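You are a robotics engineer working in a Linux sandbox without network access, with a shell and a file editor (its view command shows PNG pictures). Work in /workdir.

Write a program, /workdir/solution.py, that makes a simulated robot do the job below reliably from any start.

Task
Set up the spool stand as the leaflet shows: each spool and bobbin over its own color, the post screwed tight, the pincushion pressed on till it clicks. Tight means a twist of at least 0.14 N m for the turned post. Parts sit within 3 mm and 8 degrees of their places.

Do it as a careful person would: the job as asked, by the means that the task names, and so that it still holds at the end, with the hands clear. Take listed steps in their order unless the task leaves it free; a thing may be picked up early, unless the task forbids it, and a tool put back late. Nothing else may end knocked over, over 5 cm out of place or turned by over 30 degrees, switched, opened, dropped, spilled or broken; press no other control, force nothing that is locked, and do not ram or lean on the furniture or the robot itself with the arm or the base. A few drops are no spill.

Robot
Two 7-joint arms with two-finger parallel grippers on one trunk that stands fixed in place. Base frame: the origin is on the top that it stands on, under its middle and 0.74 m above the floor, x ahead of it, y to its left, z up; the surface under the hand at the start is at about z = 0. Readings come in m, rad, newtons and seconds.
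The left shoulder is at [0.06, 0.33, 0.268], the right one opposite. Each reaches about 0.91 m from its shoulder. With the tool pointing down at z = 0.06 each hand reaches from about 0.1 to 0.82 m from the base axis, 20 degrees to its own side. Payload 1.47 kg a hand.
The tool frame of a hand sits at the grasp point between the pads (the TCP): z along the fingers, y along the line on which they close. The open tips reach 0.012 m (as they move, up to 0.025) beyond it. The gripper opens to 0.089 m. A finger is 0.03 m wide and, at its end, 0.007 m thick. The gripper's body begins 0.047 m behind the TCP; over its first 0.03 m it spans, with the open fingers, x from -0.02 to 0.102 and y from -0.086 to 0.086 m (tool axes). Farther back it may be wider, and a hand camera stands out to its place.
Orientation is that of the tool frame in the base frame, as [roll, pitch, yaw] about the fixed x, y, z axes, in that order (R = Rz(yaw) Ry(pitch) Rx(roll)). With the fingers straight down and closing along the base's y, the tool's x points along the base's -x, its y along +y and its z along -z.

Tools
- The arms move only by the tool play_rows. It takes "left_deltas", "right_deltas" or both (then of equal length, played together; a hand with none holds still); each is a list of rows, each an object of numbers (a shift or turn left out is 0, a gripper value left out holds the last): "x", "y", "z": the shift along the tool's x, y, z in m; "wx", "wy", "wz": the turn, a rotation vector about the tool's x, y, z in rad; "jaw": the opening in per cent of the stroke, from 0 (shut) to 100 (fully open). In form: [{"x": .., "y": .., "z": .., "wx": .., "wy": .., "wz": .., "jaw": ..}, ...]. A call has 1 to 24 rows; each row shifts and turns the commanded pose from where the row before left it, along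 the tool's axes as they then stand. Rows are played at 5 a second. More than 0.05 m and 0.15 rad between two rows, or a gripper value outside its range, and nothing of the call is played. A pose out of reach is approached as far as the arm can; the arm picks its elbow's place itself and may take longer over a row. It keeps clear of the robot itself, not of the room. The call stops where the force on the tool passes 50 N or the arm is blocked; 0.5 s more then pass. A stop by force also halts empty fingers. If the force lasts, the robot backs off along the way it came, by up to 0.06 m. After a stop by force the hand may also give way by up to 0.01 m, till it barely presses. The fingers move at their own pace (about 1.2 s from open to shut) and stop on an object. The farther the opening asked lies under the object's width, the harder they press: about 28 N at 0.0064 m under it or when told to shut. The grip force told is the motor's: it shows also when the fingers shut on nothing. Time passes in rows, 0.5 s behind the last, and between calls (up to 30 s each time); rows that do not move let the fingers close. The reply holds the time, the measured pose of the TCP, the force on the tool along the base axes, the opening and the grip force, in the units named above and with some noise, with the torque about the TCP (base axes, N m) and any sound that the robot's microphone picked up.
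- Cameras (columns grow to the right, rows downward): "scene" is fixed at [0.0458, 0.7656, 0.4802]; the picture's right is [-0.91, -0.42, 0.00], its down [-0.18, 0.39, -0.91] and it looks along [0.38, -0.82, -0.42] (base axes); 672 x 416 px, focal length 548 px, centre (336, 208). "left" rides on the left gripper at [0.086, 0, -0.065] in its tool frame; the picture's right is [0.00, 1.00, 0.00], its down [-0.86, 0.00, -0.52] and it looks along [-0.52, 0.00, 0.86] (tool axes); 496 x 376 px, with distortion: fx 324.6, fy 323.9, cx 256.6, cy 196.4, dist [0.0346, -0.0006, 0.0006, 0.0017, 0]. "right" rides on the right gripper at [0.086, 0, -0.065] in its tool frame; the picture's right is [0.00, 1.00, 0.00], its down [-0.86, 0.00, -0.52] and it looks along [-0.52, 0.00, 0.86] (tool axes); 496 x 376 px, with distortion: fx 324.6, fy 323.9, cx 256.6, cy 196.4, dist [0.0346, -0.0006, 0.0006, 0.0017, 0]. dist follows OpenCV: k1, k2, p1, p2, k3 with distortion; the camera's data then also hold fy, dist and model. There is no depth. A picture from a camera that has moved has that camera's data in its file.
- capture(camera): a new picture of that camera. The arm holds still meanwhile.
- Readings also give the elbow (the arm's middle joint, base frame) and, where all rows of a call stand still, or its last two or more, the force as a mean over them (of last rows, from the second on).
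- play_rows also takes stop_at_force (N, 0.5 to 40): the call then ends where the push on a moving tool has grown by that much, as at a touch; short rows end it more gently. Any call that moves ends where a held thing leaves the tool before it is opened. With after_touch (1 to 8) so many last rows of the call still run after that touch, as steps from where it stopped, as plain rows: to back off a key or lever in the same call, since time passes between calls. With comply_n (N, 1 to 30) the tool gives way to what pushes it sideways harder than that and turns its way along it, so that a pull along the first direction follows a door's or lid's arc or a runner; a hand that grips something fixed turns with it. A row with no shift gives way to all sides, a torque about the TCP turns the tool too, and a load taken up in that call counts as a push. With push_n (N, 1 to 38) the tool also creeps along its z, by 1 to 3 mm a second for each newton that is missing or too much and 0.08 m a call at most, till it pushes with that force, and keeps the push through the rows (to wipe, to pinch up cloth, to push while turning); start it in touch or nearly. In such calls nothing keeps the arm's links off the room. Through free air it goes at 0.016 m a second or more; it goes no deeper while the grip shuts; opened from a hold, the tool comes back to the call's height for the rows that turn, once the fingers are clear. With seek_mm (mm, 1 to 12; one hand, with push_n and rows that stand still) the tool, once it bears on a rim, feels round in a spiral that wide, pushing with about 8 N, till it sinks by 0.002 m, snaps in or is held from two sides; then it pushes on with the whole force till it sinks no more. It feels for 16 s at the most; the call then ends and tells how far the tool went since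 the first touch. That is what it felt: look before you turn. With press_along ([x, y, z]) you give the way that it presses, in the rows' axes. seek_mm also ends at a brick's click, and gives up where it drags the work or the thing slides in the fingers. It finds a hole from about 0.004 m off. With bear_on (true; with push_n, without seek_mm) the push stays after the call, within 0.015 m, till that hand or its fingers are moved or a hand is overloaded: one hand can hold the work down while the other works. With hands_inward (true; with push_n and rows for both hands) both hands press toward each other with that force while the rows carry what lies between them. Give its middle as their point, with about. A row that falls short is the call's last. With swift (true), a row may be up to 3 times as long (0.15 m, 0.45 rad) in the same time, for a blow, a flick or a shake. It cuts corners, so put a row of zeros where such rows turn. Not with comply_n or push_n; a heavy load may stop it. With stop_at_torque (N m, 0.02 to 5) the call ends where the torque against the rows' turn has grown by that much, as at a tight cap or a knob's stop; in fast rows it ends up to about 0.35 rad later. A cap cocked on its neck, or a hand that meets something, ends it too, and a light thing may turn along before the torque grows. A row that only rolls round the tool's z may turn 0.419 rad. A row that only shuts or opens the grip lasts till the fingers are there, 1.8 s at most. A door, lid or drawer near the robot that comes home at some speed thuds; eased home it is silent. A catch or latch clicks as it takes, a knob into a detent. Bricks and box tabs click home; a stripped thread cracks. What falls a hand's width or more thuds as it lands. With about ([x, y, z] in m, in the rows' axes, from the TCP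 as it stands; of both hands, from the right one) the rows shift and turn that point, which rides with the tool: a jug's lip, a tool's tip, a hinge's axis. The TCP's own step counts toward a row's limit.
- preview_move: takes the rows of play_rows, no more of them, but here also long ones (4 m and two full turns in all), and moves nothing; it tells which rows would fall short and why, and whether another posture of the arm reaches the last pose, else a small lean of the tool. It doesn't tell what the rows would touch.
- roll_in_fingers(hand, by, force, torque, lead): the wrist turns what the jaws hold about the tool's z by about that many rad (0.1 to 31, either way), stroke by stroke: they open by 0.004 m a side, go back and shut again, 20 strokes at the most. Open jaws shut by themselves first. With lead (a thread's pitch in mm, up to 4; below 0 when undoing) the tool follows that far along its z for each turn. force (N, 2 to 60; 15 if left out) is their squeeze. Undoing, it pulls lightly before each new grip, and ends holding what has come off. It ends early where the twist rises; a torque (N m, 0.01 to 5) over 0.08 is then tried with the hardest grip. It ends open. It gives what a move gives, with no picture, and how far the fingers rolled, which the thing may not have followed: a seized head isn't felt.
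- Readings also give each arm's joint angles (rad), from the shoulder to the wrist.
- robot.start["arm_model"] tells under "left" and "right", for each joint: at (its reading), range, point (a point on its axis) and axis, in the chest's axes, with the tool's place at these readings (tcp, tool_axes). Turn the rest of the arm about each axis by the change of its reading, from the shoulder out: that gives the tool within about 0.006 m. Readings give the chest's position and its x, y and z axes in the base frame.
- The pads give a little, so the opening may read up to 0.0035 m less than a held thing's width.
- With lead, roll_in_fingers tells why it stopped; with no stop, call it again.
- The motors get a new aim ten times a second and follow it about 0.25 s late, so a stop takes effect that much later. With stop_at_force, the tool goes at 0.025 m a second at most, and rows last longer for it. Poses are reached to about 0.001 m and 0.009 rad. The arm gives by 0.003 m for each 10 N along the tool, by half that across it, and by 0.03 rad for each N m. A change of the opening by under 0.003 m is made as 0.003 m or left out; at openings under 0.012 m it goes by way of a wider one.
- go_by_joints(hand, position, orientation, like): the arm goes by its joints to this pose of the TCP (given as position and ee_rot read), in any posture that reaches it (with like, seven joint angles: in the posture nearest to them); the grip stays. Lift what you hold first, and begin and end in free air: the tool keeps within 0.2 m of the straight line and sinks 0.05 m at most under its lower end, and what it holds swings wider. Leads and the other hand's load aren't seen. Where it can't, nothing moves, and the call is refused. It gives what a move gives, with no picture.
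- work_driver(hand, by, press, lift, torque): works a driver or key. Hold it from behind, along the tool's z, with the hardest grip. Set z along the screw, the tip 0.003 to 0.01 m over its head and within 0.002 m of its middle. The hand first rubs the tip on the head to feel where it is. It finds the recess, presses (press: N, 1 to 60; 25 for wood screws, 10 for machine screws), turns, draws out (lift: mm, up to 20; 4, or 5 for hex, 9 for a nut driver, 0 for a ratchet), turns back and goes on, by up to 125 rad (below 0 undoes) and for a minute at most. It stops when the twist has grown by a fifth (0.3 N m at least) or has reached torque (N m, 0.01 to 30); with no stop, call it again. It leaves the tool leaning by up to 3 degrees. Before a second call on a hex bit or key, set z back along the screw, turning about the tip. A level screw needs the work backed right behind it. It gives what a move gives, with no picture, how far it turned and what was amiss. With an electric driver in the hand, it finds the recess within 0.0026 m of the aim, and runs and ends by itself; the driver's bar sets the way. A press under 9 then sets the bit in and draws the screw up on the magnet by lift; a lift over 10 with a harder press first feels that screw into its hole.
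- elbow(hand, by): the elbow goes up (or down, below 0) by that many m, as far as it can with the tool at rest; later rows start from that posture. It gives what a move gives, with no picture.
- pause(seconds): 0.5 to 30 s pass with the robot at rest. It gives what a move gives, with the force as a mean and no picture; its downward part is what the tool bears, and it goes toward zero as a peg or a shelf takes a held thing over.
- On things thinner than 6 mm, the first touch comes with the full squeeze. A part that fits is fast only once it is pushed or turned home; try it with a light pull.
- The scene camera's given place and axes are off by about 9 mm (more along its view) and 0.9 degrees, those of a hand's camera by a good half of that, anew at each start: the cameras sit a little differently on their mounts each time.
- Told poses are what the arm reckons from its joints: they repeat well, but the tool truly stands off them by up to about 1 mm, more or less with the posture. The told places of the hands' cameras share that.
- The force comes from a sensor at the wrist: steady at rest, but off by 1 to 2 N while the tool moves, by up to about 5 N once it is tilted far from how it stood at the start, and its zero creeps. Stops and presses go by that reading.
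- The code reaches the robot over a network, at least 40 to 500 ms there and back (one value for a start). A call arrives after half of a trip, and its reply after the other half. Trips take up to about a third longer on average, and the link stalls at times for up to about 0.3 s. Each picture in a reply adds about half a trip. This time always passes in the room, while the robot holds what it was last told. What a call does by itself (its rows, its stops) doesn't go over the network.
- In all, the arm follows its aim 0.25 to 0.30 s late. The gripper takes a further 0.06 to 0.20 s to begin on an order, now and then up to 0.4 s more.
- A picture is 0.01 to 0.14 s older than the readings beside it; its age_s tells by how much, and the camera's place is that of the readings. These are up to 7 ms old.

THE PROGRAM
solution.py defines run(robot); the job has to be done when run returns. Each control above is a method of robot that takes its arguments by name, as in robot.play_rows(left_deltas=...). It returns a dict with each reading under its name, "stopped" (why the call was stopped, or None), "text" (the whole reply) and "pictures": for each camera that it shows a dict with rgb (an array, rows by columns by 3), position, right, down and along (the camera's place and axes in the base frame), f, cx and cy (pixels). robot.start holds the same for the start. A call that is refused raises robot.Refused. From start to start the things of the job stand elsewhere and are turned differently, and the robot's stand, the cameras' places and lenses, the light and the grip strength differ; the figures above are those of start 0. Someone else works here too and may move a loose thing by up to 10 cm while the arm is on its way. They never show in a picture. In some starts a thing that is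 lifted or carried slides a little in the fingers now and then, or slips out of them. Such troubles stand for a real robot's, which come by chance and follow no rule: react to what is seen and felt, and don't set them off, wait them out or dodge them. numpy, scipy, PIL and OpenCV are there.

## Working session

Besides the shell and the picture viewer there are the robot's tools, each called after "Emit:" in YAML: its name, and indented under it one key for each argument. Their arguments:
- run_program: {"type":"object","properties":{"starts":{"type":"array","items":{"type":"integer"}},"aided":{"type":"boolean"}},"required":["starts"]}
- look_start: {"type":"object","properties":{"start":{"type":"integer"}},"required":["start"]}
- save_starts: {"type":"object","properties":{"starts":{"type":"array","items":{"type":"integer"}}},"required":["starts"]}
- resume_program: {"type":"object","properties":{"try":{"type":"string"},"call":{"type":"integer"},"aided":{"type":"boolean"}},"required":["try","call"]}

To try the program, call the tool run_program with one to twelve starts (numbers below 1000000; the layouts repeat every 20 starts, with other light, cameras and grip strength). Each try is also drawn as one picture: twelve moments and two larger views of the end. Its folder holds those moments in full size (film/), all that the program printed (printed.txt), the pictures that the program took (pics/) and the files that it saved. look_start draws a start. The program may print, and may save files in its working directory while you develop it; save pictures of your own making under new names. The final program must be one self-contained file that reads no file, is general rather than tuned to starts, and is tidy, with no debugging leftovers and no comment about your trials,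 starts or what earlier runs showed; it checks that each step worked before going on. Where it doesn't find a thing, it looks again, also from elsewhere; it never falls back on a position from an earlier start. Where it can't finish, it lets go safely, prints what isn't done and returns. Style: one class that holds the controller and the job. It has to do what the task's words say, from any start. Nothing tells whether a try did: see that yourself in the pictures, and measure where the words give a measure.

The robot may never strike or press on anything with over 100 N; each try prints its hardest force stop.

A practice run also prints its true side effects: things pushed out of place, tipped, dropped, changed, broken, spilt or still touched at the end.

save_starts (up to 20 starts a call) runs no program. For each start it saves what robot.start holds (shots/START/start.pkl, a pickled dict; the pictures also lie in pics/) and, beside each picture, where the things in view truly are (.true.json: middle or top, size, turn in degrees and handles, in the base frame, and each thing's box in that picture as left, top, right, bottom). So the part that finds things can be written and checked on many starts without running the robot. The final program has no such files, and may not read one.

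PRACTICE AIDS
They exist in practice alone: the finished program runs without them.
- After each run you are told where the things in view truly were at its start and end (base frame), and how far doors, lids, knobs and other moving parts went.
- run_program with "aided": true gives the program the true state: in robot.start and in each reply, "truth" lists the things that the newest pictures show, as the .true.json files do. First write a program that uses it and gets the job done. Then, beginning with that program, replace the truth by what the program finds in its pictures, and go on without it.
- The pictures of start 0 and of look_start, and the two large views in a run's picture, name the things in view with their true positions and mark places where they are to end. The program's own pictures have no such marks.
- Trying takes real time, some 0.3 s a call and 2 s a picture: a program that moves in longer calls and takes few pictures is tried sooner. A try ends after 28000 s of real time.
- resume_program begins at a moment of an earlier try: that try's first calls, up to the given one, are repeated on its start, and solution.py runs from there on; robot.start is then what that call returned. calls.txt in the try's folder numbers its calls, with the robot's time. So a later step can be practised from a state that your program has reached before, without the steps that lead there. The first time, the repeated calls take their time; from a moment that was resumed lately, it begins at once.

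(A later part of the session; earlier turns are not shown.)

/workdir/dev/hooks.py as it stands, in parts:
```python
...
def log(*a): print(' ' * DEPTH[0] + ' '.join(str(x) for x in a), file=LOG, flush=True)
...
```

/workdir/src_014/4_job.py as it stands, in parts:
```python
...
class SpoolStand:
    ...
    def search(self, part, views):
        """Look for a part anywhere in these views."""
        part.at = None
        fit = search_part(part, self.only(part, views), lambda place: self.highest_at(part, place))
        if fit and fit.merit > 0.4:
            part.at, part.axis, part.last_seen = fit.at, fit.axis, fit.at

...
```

View /workdir/v/a.png

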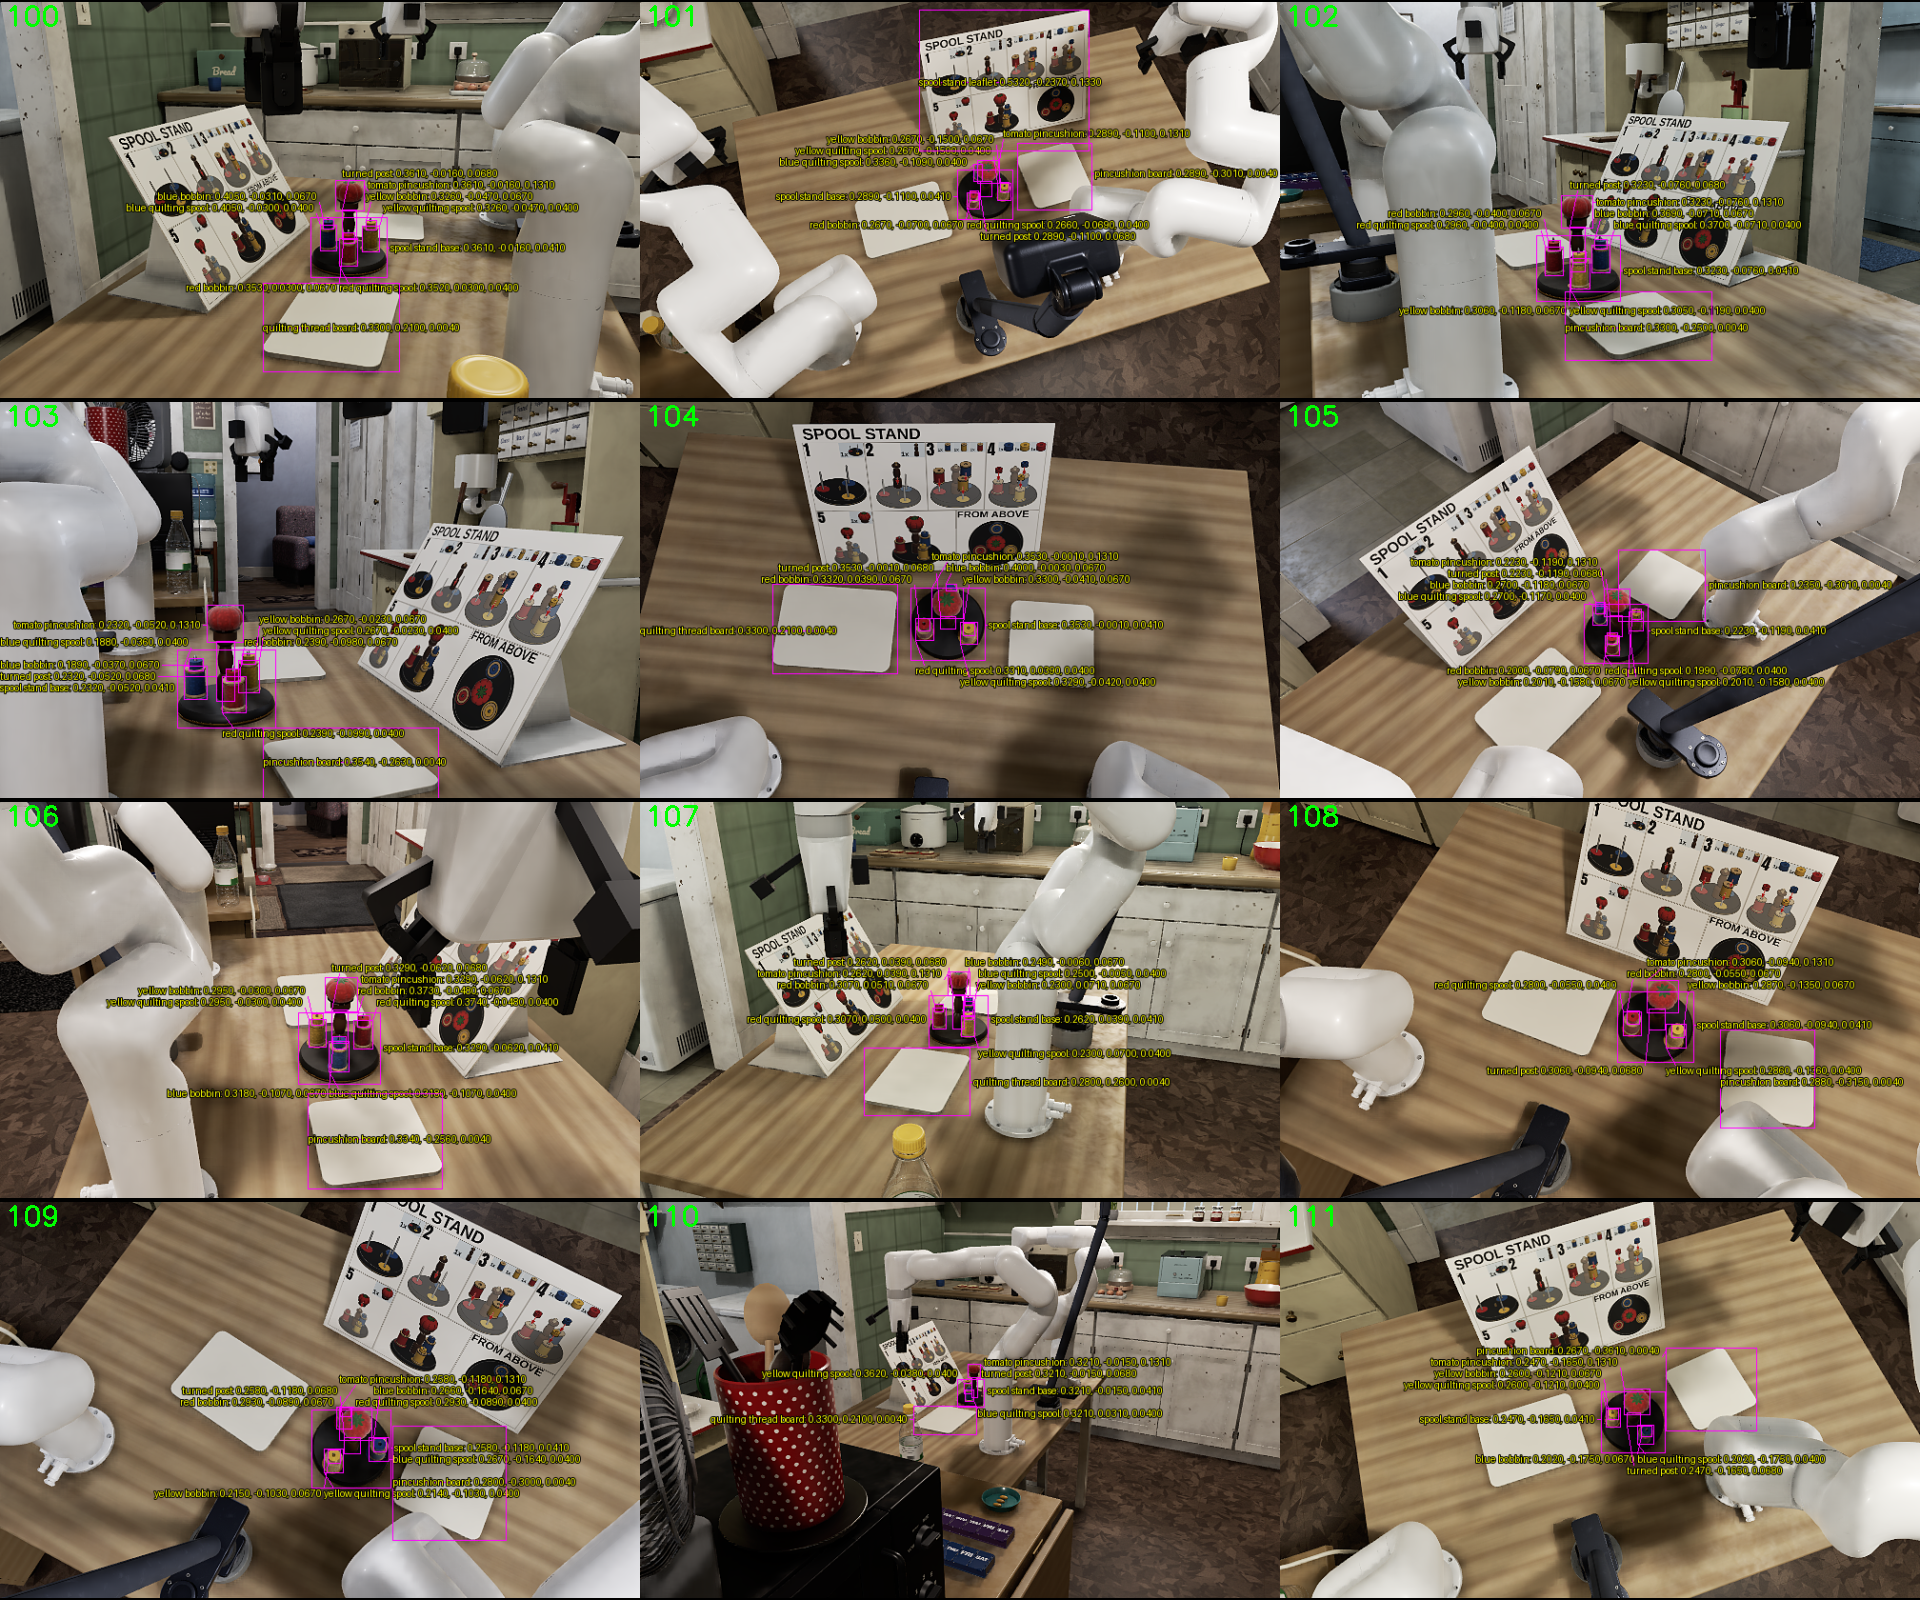

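Emit:
run_program:
  starts: [112,113,114,115,116,117,118,119,134,135,137,138]

```text
start 112: the program ran to its end; ended at 711 s after 296 calls; force stops 0; side effects: none; picture: runs/015_start112/film.png
truly, at the start (base frame, m): spool stand base middle [0.337, 0.029, 0.041], turned -91.0 degrees; red quilting spool middle [0.398, 0.158, 0.029], turned -132.0 degrees; red bobbin middle [0.245, 0.362, 0.011], turned 45.0 degrees; yellow quilting spool middle [0.33, 0.303, 0.029], turned 95.0 degrees; yellow bobbin middle [0.254, 0.19, 0.014], turned -141.0 degrees; blue quilting spool middle [0.442, 0.298, 0.015], turned 97.0 degrees; blue bobbin middle [0.409, 0.344, 0.014], turned 161.0 degrees; turned post middle [0.285, -0.224, 0.021], turned -18.0 degrees; tomato pincushion middle [0.403, -0.171, 0.032], turned -123.0 degrees; spool stand leaflet middle [0.59, 0.083, 0.133], turned -84.0 degrees; quilting thread board middle [0.33, 0.264, 0.004], turned -91.0 degrees; pincushion board middle [0.34, -0.173, 0.004], turned -85.0 degrees
truly, at the end (base frame, m): spool stand base middle [0.337, 0.029, 0.041], turned -91.0 degrees; red quilting spool middle [0.315, 0.07, 0.04], turned -144.0 degrees; red bobbin middle [0.314, 0.069, 0.067], turned 91.0 degrees; yellow quilting spool middle [0.314, -0.01, 0.04], turned 3.0 degrees; yellow bobbin middle [0.313, -0.01, 0.067], turned -101.0 degrees; blue quilting spool middle [0.382, 0.029, 0.04], turned 75.0 degrees; blue bobbin middle [0.383, 0.029, 0.067], turned 123.0 degrees; turned post middle [0.337, 0.029, 0.068], turned -22.0 degrees; tomato pincushion middle [0.337, 0.029, 0.131], turned -82.0 degrees; quilting thread board middle [0.33, 0.264, 0.004], turned -91.0 degrees
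The post is in place.
The red spool is in place.
The yellow spool is in place.
The blue spool is in place.
The red bobbin is in place.
The yellow bobbin is in place.
The blue bobbin is in place.
The pincushion is in place.
The spool stand is set up.

start 113: the program ran to its end; ended at 754 s after 315 calls; force stops 0; side effects: none; picture: runs/015_start113/film.png
truly, at the start (base frame, m): spool stand base middle [0.387, -0.065, 0.041], turned -99.0 degrees; red quilting spool middle [0.329, 0.238, 0.029], turned -65.0 degrees; red bobbin middle [0.255, 0.172, 0.014], turned -101.0 degrees; yellow quilting spool middle [0.256, 0.037, 0.024], turned -44.0 degrees; yellow bobbin middle [0.38, 0.214, 0.014], turned 149.0 degrees; blue quilting spool middle [0.308, 0.165, 0.029], turned -134.0 degrees; blue bobbin middle [0.331, 0.056, 0.014], turned 154.0 degrees; turned post middle [0.42, -0.249, 0.019], turned 120.0 degrees; tomato pincushion middle [0.217, -0.265, 0.023], turned -138.0 degrees; spool stand leaflet middle [0.618, -0.049, 0.133], turned -89.0 degrees; pincushion board middle [0.336, -0.256, 0.004], turned -93.0 degrees; quilting thread board middle [0.333, 0.164, 0.004], turned -86.0 degrees
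truly, at the end (base frame, m): spool stand base middle [0.387, -0.064, 0.041], turned -99.0 degrees; red quilting spool middle [0.372, -0.021, 0.04], turned -33.0 degrees; red bobbin middle [0.371, -0.022, 0.067], turned -16.0 degrees; yellow quilting spool middle [0.358, -0.1, 0.04], turned 104.0 degrees; yellow bobbin middle [0.359, -0.1, 0.067], turned 49.0 degrees; blue quilting spool middle [0.433, -0.071, 0.04], turned -149.0 degrees; blue bobbin middle [0.433, -0.071, 0.067], turned 126.0 degrees; turned post middle [0.387, -0.064, 0.068], turned -104.0 degrees; tomato pincushion middle [0.387, -0.064, 0.131], turned 123.0 degrees; pincushion board middle [0.336, -0.256, 0.004], turned -93.0 degrees
The post is in place.
The red spool is in place.
The yellow spool is in place.
The blue spool is in place.
The red bobbin is in place.
The yellow bobbin is in place.
The blue bobbin is in place.
The pincushion is in place.
The spool stand is set up.

start 114: the program ran to its end; ended at 769 s after 294 calls; force stops 0; side effects: none; picture: runs/015_start114/film.png
truly, at the start (base frame, m): spool stand base middle [0.309, -0.058, 0.041], turned -90.0 degrees; red quilting spool middle [0.35, 0.114, 0.029], turned 104.0 degrees; red bobbin middle [0.229, 0.051, 0.014], turned -121.0 degrees; yellow quilting spool middle [0.322, 0.054, 0.029], turned 152.0 degrees; yellow bobbin middle [0.366, 0.237, 0.011], turned 161.0 degrees; blue quilting spool middle [0.221, 0.304, 0.015], turned 179.0 degrees; blue bobbin middle [0.261, 0.209, 0.014], turned 73.0 degrees; turned post middle [0.23, -0.264, 0.021], turned 107.0 degrees; tomato pincushion middle [0.294, -0.206, 0.032], turned 87.0 degrees; spool stand leaflet middle [0.52, -0.122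, 0.133], turned -83.0 degrees; quilting thread board middle [0.28, 0.16, 0.004], turned -90.0 degrees; pincushion board middle [0.282, -0.264, 0.004], turned -90.0 degrees
truly, at the end (base frame, m): spool stand base middle [0.309, -0.058, 0.041], turned -90.0 degrees; red quilting spool middle [0.285, -0.018, 0.04], turned 123.0 degrees; red bobbin middle [0.286, -0.019, 0.067], turned -101.0 degrees; yellow quilting spool middle [0.286, -0.099, 0.04], turned 19.0 degrees; yellow bobbin middle [0.286, -0.098, 0.067], turned 44.0 degrees; blue quilting spool middle [0.354, -0.058, 0.04], turned 75.0 degrees; blue bobbin middle [0.356, -0.058, 0.067], turned 25.0 degrees; turned post middle [0.309, -0.058, 0.068], turned -59.0 degrees; tomato pincushion middle [0.309, -0.058, 0.131], turned 98.0 degrees; pincushion board middle [0.282, -0.264, 0.004], turned -90.0 degrees
The post is in place.
The red spool is in place.
The yellow spool is in place.
The blue spool is in place.
The red bobbin is in place.
The yellow bobbin is in place.
The blue bobbin is in place.
The pincushion is in place.
The spool stand is set up.

start 115: the program ran to its end; ended at 777 s after 337 calls; force stops 0; side effects: none; picture: runs/015_start115/film.png
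truly, at the start (base frame, m): spool stand base middle [0.373, -0.048, 0.041], turned -81.0 degrees; red quilting spool middle [0.407, 0.122, 0.029], turned 14.0 degrees; red bobbin middle [0.252, 0.072, 0.014], turned 112.0 degrees; yellow quilting spool middle [0.396, 0.263, 0.029], turned 54.0 degrees; yellow bobbin middle [0.261, 0.117, 0.014], turned -4.0 degrees; blue quilting spool middle [0.358, 0.19, 0.029], turned 116.0 degrees; blue bobbin middle [0.269, 0.206, 0.014], turned -172.0 degrees; turned post middle [0.245, -0.272, 0.019], turned -133.0 degrees; tomato pincushion middle [0.215, -0.169, 0.023], turned 27.0 degrees; quilting thread board middle [0.33, 0.16, 0.004], turned -90.0 degrees; spool stand leaflet middle [0.601, -0.126, 0.133], turned -84.0 degrees; pincushion board middle [0.33, -0.25, 0.004], turned -90.0 degrees
truly, at the end (base frame, m): spool stand base middle [0.373, -0.048, 0.041], turned -81.0 degrees; red quilting spool middle [0.343, -0.013, 0.04], turned -2.0 degrees; red bobbin middle [0.343, -0.012, 0.067], turned 169.0 degrees; yellow quilting spool middle [0.356, -0.092, 0.04], turned -44.0 degrees; yellow bobbin middle [0.356, -0.092, 0.067], turned -55.0 degrees; blue quilting spool middle [0.419, -0.041, 0.04], turned 173.0 degrees; blue bobbin middle [0.419, -0.041, 0.067], turned 146.0 degrees; turned post middle [0.373, -0.048, 0.068], turned -112.0 degrees; tomato pincushion middle [0.373, -0.048, 0.131], turned 81.0 degrees; pincushion board middle [0.33, -0.25, 0.004], turned -90.0 degrees
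The post is in place.
The red spool is in place.
The yellow spool is in place.
The blue spool is in place.
The red bobbin is in place.
The yellow bobbin is in place.
The blue bobbin is in place.
The pincushion is in place.
The spool stand is set up.

start 116: the program ran to its end; ended at 820 s after 348 calls; force stops 0; side effects: none; picture: runs/015_start116/film.png
truly, at the start (base frame, m): spool stand base middle [0.301, -0.092, 0.041], turned -90.0 degrees; red quilting spool middle [0.316, 0.161, 0.029], turned -142.0 degrees; red bobbin middle [0.364, 0.213, 0.011], turned -77.0 degrees; yellow quilting spool middle [0.384, 0.191, 0.015], turned -82.0 degrees; yellow bobbin middle [0.271, 0.045, 0.014], turned 71.0 degrees; blue quilting spool middle [0.203, 0.058, 0.029], turned -24.0 degrees; turned post middle [0.25, -0.229, 0.02], turned 160.0 degrees; tomato pincushion middle [0.358, -0.247, 0.032], turned -41.0 degrees; spool stand leaflet middle [0.562, -0.128, 0.133], turned -90.0 degrees; pincushion board middle [0.28, -0.3, 0.004], turned -90.0 degrees; quilting thread board middle [0.28, 0.11, 0.004], turned -90.0 degrees
truly, at the end (base frame, m): spool stand base middle [0.301, -0.092, 0.041], turned -90.0 degrees; red quilting spool middle [0.279, -0.052, 0.04], turned 113.0 degrees; red bobbin middle [0.279, -0.052, 0.067], turned -180.0 degrees; yellow quilting spool middle [0.279, -0.132, 0.04], turned 37.0 degrees; yellow bobbin middle [0.278, -0.132, 0.067], turned 11.0 degrees; blue quilting spool middle [0.348, -0.092, 0.04], turned 32.0 degrees; blue bobbin middle [0.348, -0.092, 0.067], turned -22.0 degrees; turned post middle [0.301, -0.092, 0.068], turned 89.0 degrees; tomato pincushion middle [0.301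, -0.092, 0.131], turned -11.0 degrees; pincushion board middle [0.28, -0.3, 0.004], turned -90.0 degrees
The post: it has slipped out of the fingers
The post is in place.
The red spool: it has slipped out of the fingers
The red spool is in place.
The yellow spool is in place.
The blue spool is in place.
The red bobbin is in place.
The yellow bobbin is in place.
The blue bobbin is in place.
The pincushion is in place.
The spool stand is set up.

start 117: the program ran to its end; ended at 849 s after 365 calls; force stops 0; side effects: none; picture: runs/015_start117/film.png
truly, at the start (base frame, m): spool stand base middle [0.284, -0.158, 0.041], turned -88.0 degrees; red quilting spool middle [0.309, 0.001, 0.029], turned 4.0 degrees; red bobbin middle [0.366, 0.076, 0.006], turned 177.0 degrees; yellow quilting spool middle [0.276, 0.155, 0.029], turned -133.0 degrees; yellow bobbin middle [0.304, 0.099, 0.014], turned 14.0 degrees; blue quilting spool middle [0.223, 0.036, 0.029], turned 40.0 degrees; blue bobbin middle [0.199, 0.178, 0.006], turned 123.0 degrees; turned post middle [0.236, -0.262, 0.019], turned 15.0 degrees; tomato pincushion middle [0.216, -0.328, 0.032], turned 101.0 degrees; spool stand leaflet middle [0.488, -0.179, 0.133], turned -94.0 degrees; quilting thread board middle [0.257, 0.051, 0.004], turned -88.0 degrees; pincushion board middle [0.28, -0.35, 0.004], turned -90.0 degrees
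truly, at the end (base frame, m): spool stand base middle [0.284, -0.158, 0.041], turned -88.0 degrees; red quilting spool middle [0.26, -0.118, 0.04], turned -11.0 degrees; red bobbin middle [0.261, -0.119, 0.067], turned -175.0 degrees; yellow quilting spool middle [0.263, -0.199, 0.04], turned 174.0 degrees; yellow bobbin middle [0.263, -0.198, 0.067], turned -31.0 degrees; blue quilting spool middle [0.331, -0.156, 0.04], turned 105.0 degrees; blue bobbin middle [0.331, -0.155, 0.067], turned 68.0 degrees; turned post middle [0.284, -0.158, 0.068], turned 32.0 degrees; tomato pincushion middle [0.284, -0.158, 0.131], turned 118.0 degrees; pincushion board middle [0.28, -0.35, 0.004], turned -90.0 degrees
The post: it has slipped out of the fingers
The post is in place.
The red spool is in place.
The yellow spool is in place.
The blue spool is in place.
The red bobbin is in place.
The yellow bobbin is in place.
The blue bobbin is in place.
The pincushion is in place.
The spool stand is set up.

start 118: the program ran to its end; ended at 965 s after 372 calls; force stops 0; side effects: none; picture: runs/015_start118/film.png
truly, at the start (base frame, m): spool stand base middle [0.317, 0.036, 0.041], turned 164.0 degrees; red quilting spool middle [0.34, 0.254, 0.029], turned 160.0 degrees; red bobbin middle [0.295, 0.224, 0.014], turned 156.0 degrees; yellow quilting spool middle [0.317, 0.347, 0.029], turned -160.0 degrees; yellow bobbin middle [0.345, 0.159, 0.014], turned 168.0 degrees; blue quilting spool middle [0.405, 0.287, 0.029], turned -94.0 degrees; blue bobbin middle [0.248, 0.324, 0.011], turned -133.0 degrees; turned post middle [0.32, -0.085, 0.021], turned 116.0 degrees; tomato pincushion middle [0.296, -0.313, 0.024], turned -8.0 degrees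; spool stand leaflet middle [0.562, 0.057, 0.133], turned -87.0 degrees; quilting thread board middle [0.34, 0.267, 0.004], turned -84.0 degrees; pincushion board middle [0.33, -0.15, 0.004], turned -90.0 degrees
truly, at the end (base frame, m): spool stand base middle [0.317, 0.036, 0.041], turned 164.0 degrees; red quilting spool middle [0.362, 0.046, 0.04], turned 127.0 degrees; red bobbin middle [0.362, 0.046, 0.067], turned -164.0 degrees; yellow quilting spool middle [0.285, 0.068, 0.04], turned 58.0 degrees; yellow bobbin middle [0.285, 0.068, 0.067], turned 155.0 degrees; blue quilting spool middle [0.305, -0.009, 0.04], turned 147.0 degrees; blue bobbin middle [0.305, -0.009, 0.067], turned 81.0 degrees; turned post middle [0.317, 0.036, 0.068], turned -121.0 degrees; tomato pincushion middle [0.317, 0.036, 0.131], turned 73.0 degrees; quilting thread board middle [0.34, 0.267, 0.004], turned -84.0 degrees
The post is in place.
The red spool is in place.
The yellow spool is in place.
The blue spool is in place.
The red bobbin is in place.
The yellow bobbin is in place.
The blue bobbin is in place.
The pincushion: it isn't seen where it was
The pincushion is in place.
The spool stand is set up.

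start 119: the program ran to its end; ended at 784 s after 351 calls; force stops 0; side effects: none; picture: runs/015_start119/film.png
truly, at the start (base frame, m): spool stand base middle [0.276, -0.066, 0.041], turned -97.0 degrees; red quilting spool middle [0.313, 0.082, 0.029], turned -111.0 degrees; red bobbin middle [0.354, 0.275, 0.014], turned -34.0 degrees; yellow quilting spool middle [0.194, 0.129, 0.029], turned -156.0 degrees; yellow bobbin middle [0.361, 0.129, 0.01], turned 76.0 degrees; blue quilting spool middle [0.312, 0.227, 0.029], turned -136.0 degrees; blue bobbin middle [0.229, 0.177, 0.014], turned -123.0 degrees; turned post middle [0.331, -0.401, 0.013], turned -71.0 degrees; tomato pincushion middle [0.206, -0.28, 0.032], turned -143.0 degrees; spool stand leaflet middle [0.506, -0.118, 0.133], turned -90.0 degrees; quilting thread board middle [0.273, 0.187, 0.004], turned -102.0 degrees; pincushion board middle [0.276, -0.245, 0.004], turned -87.0 degrees
truly, at the end (base frame, m): spool stand base middle [0.278, -0.07, 0.041], turned -101.0 degrees; red quilting spool middle [0.262, -0.027, 0.04], turned -142.0 degrees; red bobbin middle [0.263, -0.027, 0.067], turned -81.0 degrees; yellow quilting spool middle [0.247, -0.106, 0.04], turned 149.0 degrees; yellow bobbin middle [0.247, -0.105, 0.067], turned 56.0 degrees; blue quilting spool middle [0.323, -0.08, 0.04], turned -131.0 degrees; blue bobbin middle [0.324, -0.08, 0.067], turned -179.0 degrees; turned post middle [0.278, -0.07, 0.068], turned -42.0 degrees; tomato pincushion middle [0.278, -0.07, 0.131], turned -85.0 degrees; pincushion board middle [0.276, -0.245, 0.004], turned -87.0 degrees
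The post is in place.
The red spool is in place.
The yellow spool is in place.
The blue spool is in place.
The red bobbin is in place.
The yellow bobbin is in place.
The blue bobbin is in place.
The pincushion is in place.
The spool stand is set up.

start 134: the program ran to its end; ended at 717 s after 317 calls; force stops 0; side effects: none; picture: runs/015_start134/film.png
truly, at the start (base frame, m): spool stand base middle [0.309, -0.058, 0.041], turned -90.0 degrees; red quilting spool middle [0.35, 0.114, 0.029], turned 104.0 degrees; red bobbin middle [0.229, 0.051, 0.014], turned -121.0 degrees; yellow quilting spool middle [0.322, 0.054, 0.029], turned 152.0 degrees; yellow bobbin middle [0.366, 0.237, 0.011], turned 161.0 degrees; blue quilting spool middle [0.221, 0.304, 0.015], turned 179.0 degrees; blue bobbin middle [0.261, 0.209, 0.014], turned 73.0 degrees; turned post middle [0.23, -0.264, 0.021], turned 107.0 degrees; tomato pincushion middle [0.294, -0.206, 0.032], turned 87.0 degrees; spool stand leaflet middle [0.52, -0.122, 0.133], turned -83.0 degrees; pincushion board middle [0.282, -0.264, 0.004], turned -90.0 degrees; quilting thread board middle [0.28, 0.16, 0.004], turned -90.0 degrees
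truly, at the end (base frame, m): spool stand base middle [0.309, -0.058, 0.041], turned -90.0 degrees; red quilting spool middle [0.285, -0.019, 0.04], turned 125.0 degrees; red bobbin middle [0.286, -0.019, 0.067], turned -104.0 degrees; yellow quilting spool middle [0.285, -0.098, 0.04], turned 26.0 degrees; yellow bobbin middle [0.286, -0.098, 0.067], turned 47.0 degrees; blue quilting spool middle [0.354, -0.058, 0.04], turned 75.0 degrees; blue bobbin middle [0.355, -0.058, 0.067], turned 31.0 degrees; turned post middle [0.309, -0.058, 0.068], turned 79.0 degrees; tomato pincushion middle [0.309, -0.058, 0.131], turned 101.0 degrees; pincushion board middle [0.282, -0.264, 0.004], turned -90.0 degrees
The post is in place.
The red spool is in place.
The yellow spool is in place.
The blue spool is in place.
The red bobbin is in place.
The yellow bobbin is in place.
The blue bobbin is in place.
The pincushion is in place.
The spool stand is set up.

start 135: the program ran to its end; ended at 949 s after 381 calls; force stops 0; side effects: none; picture: runs/015_start135/film.png
truly, at the start (base frame, m): spool stand base middle [0.373, -0.048, 0.041], turned -81.0 degrees; red quilting spool middle [0.407, 0.122, 0.029], turned 14.0 degrees; red bobbin middle [0.252, 0.072, 0.014], turned 112.0 degrees; yellow quilting spool middle [0.396, 0.263, 0.029], turned 54.0 degrees; yellow bobbin middle [0.261, 0.117, 0.014], turned -4.0 degrees; blue quilting spool middle [0.358, 0.19, 0.029], turned 116.0 degrees; blue bobbin middle [0.269, 0.206, 0.014], turned -172.0 degrees; turned post middle [0.245, -0.272, 0.019], turned -133.0 degrees; tomato pincushion middle [0.215, -0.169, 0.023], turned 27.0 degrees; spool stand leaflet middle [0.601, -0.126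, 0.133], turned -84.0 degrees; pincushion board middle [0.33, -0.25, 0.004], turned -90.0 degrees; quilting thread board middle [0.33, 0.16, 0.004], turned -90.0 degrees
truly, at the end (base frame, m): spool stand base middle [0.373, -0.048, 0.041], turned -81.0 degrees; red quilting spool middle [0.344, -0.011, 0.04], turned 5.0 degrees; red bobbin middle [0.345, -0.013, 0.067], turned -48.0 degrees; yellow quilting spool middle [0.356, -0.092, 0.04], turned -58.0 degrees; yellow bobbin middle [0.356, -0.092, 0.067], turned -97.0 degrees; blue quilting spool middle [0.419, -0.042, 0.04], turned 168.0 degrees; blue bobbin middle [0.418, -0.042, 0.067], turned 150.0 degrees; turned post middle [0.373, -0.048, 0.068], turned -127.0 degrees; tomato pincushion middle [0.373, -0.048, 0.131], turned 89.0 degrees; pincushion board middle [0.33, -0.25, 0.004], turned -90.0 degrees
The post is in place.
The red spool: it has slipped out of the fingers
The red spool is in place.
The yellow spool: it has slipped out of the fingers
The yellow spool is in place.
The blue spool is in place.
The red bobbin is in place.
The yellow bobbin is in place.
The blue bobbin is in place.
The pincushion is in place.
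The spool stand is set up.

start 137: the program ran to its end; ended at 945 s after 360 calls; force stops 0; side effects: none; picture: runs/015_start137/film.png
truly, at the start (base frame, m): spool stand base middle [0.284, -0.158, 0.041], turned -88.0 degrees; red quilting spool middle [0.309, 0.001, 0.029], turned 4.0 degrees; red bobbin middle [0.366, 0.076, 0.006], turned 177.0 degrees; yellow quilting spool middle [0.276, 0.155, 0.029], turned -133.0 degrees; yellow bobbin middle [0.304, 0.099, 0.014], turned 14.0 degrees; blue quilting spool middle [0.223, 0.036, 0.029], turned 40.0 degrees; blue bobbin middle [0.199, 0.178, 0.006], turned 123.0 degrees; spool stand leaflet middle [0.488, -0.179, 0.133], turned -94.0 degrees; quilting thread board middle [0.257, 0.051, 0.004], turned -88.0 degrees; pincushion board middle [0.28, -0.35, 0.004], turned -90.0 degrees
truly, at the end (base frame, m): spool stand base middle [0.284, -0.158, 0.041], turned -88.0 degrees; red quilting spool middle [0.259, -0.119, 0.04], turned -19.0 degrees; red bobbin middle [0.259, -0.119, 0.067], turned -155.0 degrees; yellow quilting spool middle [0.262, -0.199, 0.04], turned 171.0 degrees; yellow bobbin middle [0.262, -0.198, 0.067], turned -37.0 degrees; blue quilting spool middle [0.33, -0.157, 0.04], turned 94.0 degrees; blue bobbin middle [0.331, -0.156, 0.067], turned 71.0 degrees; turned post middle [0.284, -0.158, 0.068], turned -105.0 degrees; tomato pincushion middle [0.284, -0.158, 0.131], turned 141.0 degrees; pincushion board middle [0.28, -0.35, 0.004], turned -90.0 degrees
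The post is in place.
The red spool is in place.
The yellow spool is in place.
The blue spool is in place.
The red bobbin is in place.
The yellow bobbin is in place.
The blue bobbin is in place.
The pincushion is in place.
The spool stand is set up.

start 138: the program ran to its end; ended at 863 s after 384 calls; force stops 0; side effects: none; picture: runs/015_start138/film.png
truly, at the start (base frame, m): spool stand base middle [0.317, 0.036, 0.041], turned 164.0 degrees; red quilting spool middle [0.34, 0.254, 0.029], turned 160.0 degrees; red bobbin middle [0.295, 0.224, 0.014], turned 156.0 degrees; yellow quilting spool middle [0.317, 0.347, 0.029], turned -160.0 degrees; yellow bobbin middle [0.345, 0.159, 0.014], turned 168.0 degrees; blue quilting spool middle [0.405, 0.287, 0.029], turned -94.0 degrees; blue bobbin middle [0.248, 0.324, 0.011], turned -133.0 degrees; turned post middle [0.32, -0.085, 0.021], turned 116.0 degrees; tomato pincushion middle [0.296, -0.313, 0.024], turned -8.0 degrees; spool stand leaflet middle [0.562, 0.057, 0.133], turned -87.0 degrees; quilting thread board middle [0.34, 0.267, 0.004], turned -84.0 degrees; pincushion board middle [0.33, -0.15, 0.004], turned -90.0 degrees
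truly, at the end (base frame, m): spool stand base middle [0.317, 0.036, 0.041], turned 164.0 degrees; red quilting spool middle [0.362, 0.048, 0.04], turned 132.0 degrees; red bobbin middle [0.362, 0.048, 0.067], turned -167.0 degrees; yellow quilting spool middle [0.285, 0.07, 0.04], turned 54.0 degrees; yellow bobbin middle [0.285, 0.069, 0.067], turned 21.0 degrees; blue quilting spool middle [0.305, -0.009, 0.04], turned 165.0 degrees; blue bobbin middle [0.305, -0.008, 0.067], turned 88.0 degrees; turned post middle [0.317, 0.036, 0.068], turned -121.0 degrees; tomato pincushion middle [0.317, 0.036, 0.131], turned -168.0 degrees; quilting thread board middle [0.34, 0.267, 0.004], turned -84.0 degrees
The post is in place.
The red spool is in place.
The yellow spool is in place.
The blue spool is in place.
The red bobbin is in place.
The yellow bobbin is in place.
The blue bobbin is in place.
The pincushion is in place.
The spool stand is set up.
```

```bash
cd /workdir && cat > dev/tw.py <<'EOF'
import sys,glob,re
import numpy as np
for r in sorted(glob.glob(sys.argv[1])):
    L=open(r+'/log.txt').read().split('\n'); tw=[]
    for i,l in enumerate(L):
        if '> holds_twist' in l:
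            k=2 if 'left' in l else 5; v=[]
            for m in L[i+1:]:
                if 'pause torque' in m: v.append(float(re.findall(r'-?\d+\.?\d*(?:e-?\d+)?',m.split('torque')[1])[k]))
                if m.strip() in('True','False'): break
            tw.append([round(x-v[0],2) for x in v[1:]])
    F=[(np.linalg.norm(np.array(m.group(2).split(),float)),m.group(1)) for m in (re.search(r'#(\d+) .* F\[([^\]]*)\]',l) for l in L if 'push_n\': 2' not in l and 'push_n\': 3' not in l) if m]
    print(r[5:],'twist',tw,'heard',[(re.search(r'#(\d+)',l).group(1),re.search(r"heard: ([^']*)",l).group(1)) for l in L if 'heard' in l],'maxF %.0f #%s'%max(F),'refused',sum('REFUSED' in l for l in L),'short',sum('out of reach' in l or 'fell short' in l for l in L),L[-2])
EOF
python dev/tw.py 'runs/01[45]*'; grep -n "base True\|base None\|base False\|> install\|roll" runs/015_start119/log.txt | cut -c1-250 | head -30
```

```text
014_start100 twist [[0.3]] heard [('277', 'snap')] maxF 4 #81 refused 0 short 0 cpu 103
014_start101 twist [[0.24]] heard [('307', 'snap')] maxF 6 #85 refused 1 short 0 cpu 115
014_start102 twist [[0.23]] heard [('167', 'thud'), ('371', 'snap')] maxF 5 #369 refused 0 short 0 cpu 129
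014_start103 twist [[0.19]] heard [('190', 'thud'), ('289', 'snap')] maxF 6 #84 refused 0 short 0 cpu 111
014_start104 twist [[0.19]] heard [('349', 'snap')] maxF 7 #172 refused 0 short 0 cpu 111
014_start105 twist [[0.2]] heard [('357', 'snap')] maxF 9 #92 refused 0 short 0 cpu 113
014_start106 twist [[0.26]] heard [('330', 'snap')] maxF 6 #313 refused 1 short 0 cpu 124
014_start107 twist [[0.24]] heard [('288', 'snap')] maxF 6 #91 refused 1 short 0 cpu 115
014_start108 twist [[0.2]] heard [('426', 'snap')] maxF 6 #155 refused 1 short 0 cpu 146
014_start109 twist [[0.19]] heard [('335', 'snap')] maxF 7 #87 refused 0 short 0 cpu 126
014_start110 twist [[0.2]] heard [('340', 'snap')] maxF 5 #147 refused 1 short 0 cpu 133
014_start111 twist [[0.24]] heard [('347', 'snap')] maxF 10 #87 refused 0 short 0 cpu 115
015_start112 twist [[0.2]] heard [('283', 'snap')] maxF 5 #85 refused 1 short 0 cpu 113
015_start113 twist [[0.19]] heard [('302', 'snap')] maxF 7 #80 refused 1 short 0 cpu 103
015_start114 twist [[0.13, 0.17, 0.18]] heard [('281', 'snap')] maxF 4 #87 refused 0 short 0 cpu 111
015_start115 twist [[0.17, 0.14, 0.16, 0.21]] heard [('324', 'snap')] maxF 6 #107 refused 0 short 0 cpu 107
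015_start116 twist [[0.23]] heard [('335', 'snap')] maxF 5 #230 refused 0 short 0 cpu 132
015_start117 twist [[0.24]] heard [('350', 'snap')] maxF 8 #351 refused 1 short 0 cpu 115
015_start118 twist [[0.25]] heard [('359', 'snap')] maxF 8 #175 refused 0 short 0 cpu 132
015_start119 twist [[0.14, 0.16, 0.15, 0.15, 0.17, 0.18]] heard [('338', 'snap')] maxF 6 #89 refused 0 short 0 cpu 108
015_start134 twist [[0.18]] heard [('304', 'snap')] maxF 6 #111 refused 0 short 0 cpu 108
015_start135 twist [[0.18]] heard [('182', 'thud'), ('368', 'snap')] maxF 5 #182 refused 0 short 0 cpu 127
015_start137 twist [[0.18]] heard [('345', 'snap')] maxF 7 #346 refused 1 short 0 cpu 112
015_start138 twist [[0.26]] heard [('371', 'snap')] maxF 6 #218 refused 0 short 0 cpu 134
28:  base None [275.5 -66.7   0. ] 112.70 None [ -5.3   1.1   6.9 -17.4   7.4  -3.2]
45:  base None [274.6 -66.3   0. ] 112.71 None [ 2.6 -0.1  0.6 -1.  -3.4 -1.2]
73:> install post
85:   base True [274.6 -66.3   0. ] 112.71 None
128:   base True [274.6 -66.3   0. ] 112.71 None
155:   base True [275.7 -66.7   0.1] 112.71 None
163:   #91 t259 roll r  {'by': 25, 'force': 20, 'torque': 0.2, 'lead': 1.0} p[277.8 -70.3 115.8] w37.9 F[-0.1  0.6  0.4] q[-0.13 -0.47  1.02  2.64  0.56  0.84  3.06]  ['fingers rolled: 18.85'] 
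164:   #92 t295 roll r  {'by': 25, 'force': 20, 'torque': 0.2, 'lead': 1.0} p[277.8 -69.9 114.4] w37.9 F[-0.3  0.5  0.4] q[ 0.08 -0.37  0.82  2.66  0.38  0.77  2.15] the twist at the wrist rose to the torque asked for ['fingers rolled: 5.393'] 
190:    base True [277.8 -70.9   0.2] 108.58 None
194:> install red spool
206:   base True [277.8 -70.9   0.2] 108.58 None
232:   base True [276.5 -69.8  -0.5] 108.64 None
248:    base True [276.8 -70.   -0.4] 108.65 None
252:> install yellow spool
262:   base True [276.8 -70.   -0.4] 108.65 None
288:   base True [276.4 -70.4   0.1] 108.60 None
305:    base True [276.6 -70.4   0.4] 108.65 None
309:> install blue spool
321:   base True [276.6 -70.4   0.4] 108.65 None
347:   base True [276.6 -70.1  -0.1] 108.68 None
363:    base True [276.8 -69.9  -0. ] 108.62 None
367:> install red bobbin
378:   base True [276.8 -69.9  -0. ] 108.62 None
403:   base True [276.5 -69.8  -0.3] 108.68 None
417:    base True [276.9 -69.8  -0.2] 108.64 None
421:> install yellow bobbin
433:   base True [276.3 -69.9  -0. ] 108.24 None
475:   base True [276.3 -69.9  -0. ] 108.24 None
501:   base True [276.9 -70.4   0. ] 108.52 None
519:    base True [276.5 -70.   -0.2] 108.57 None
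```

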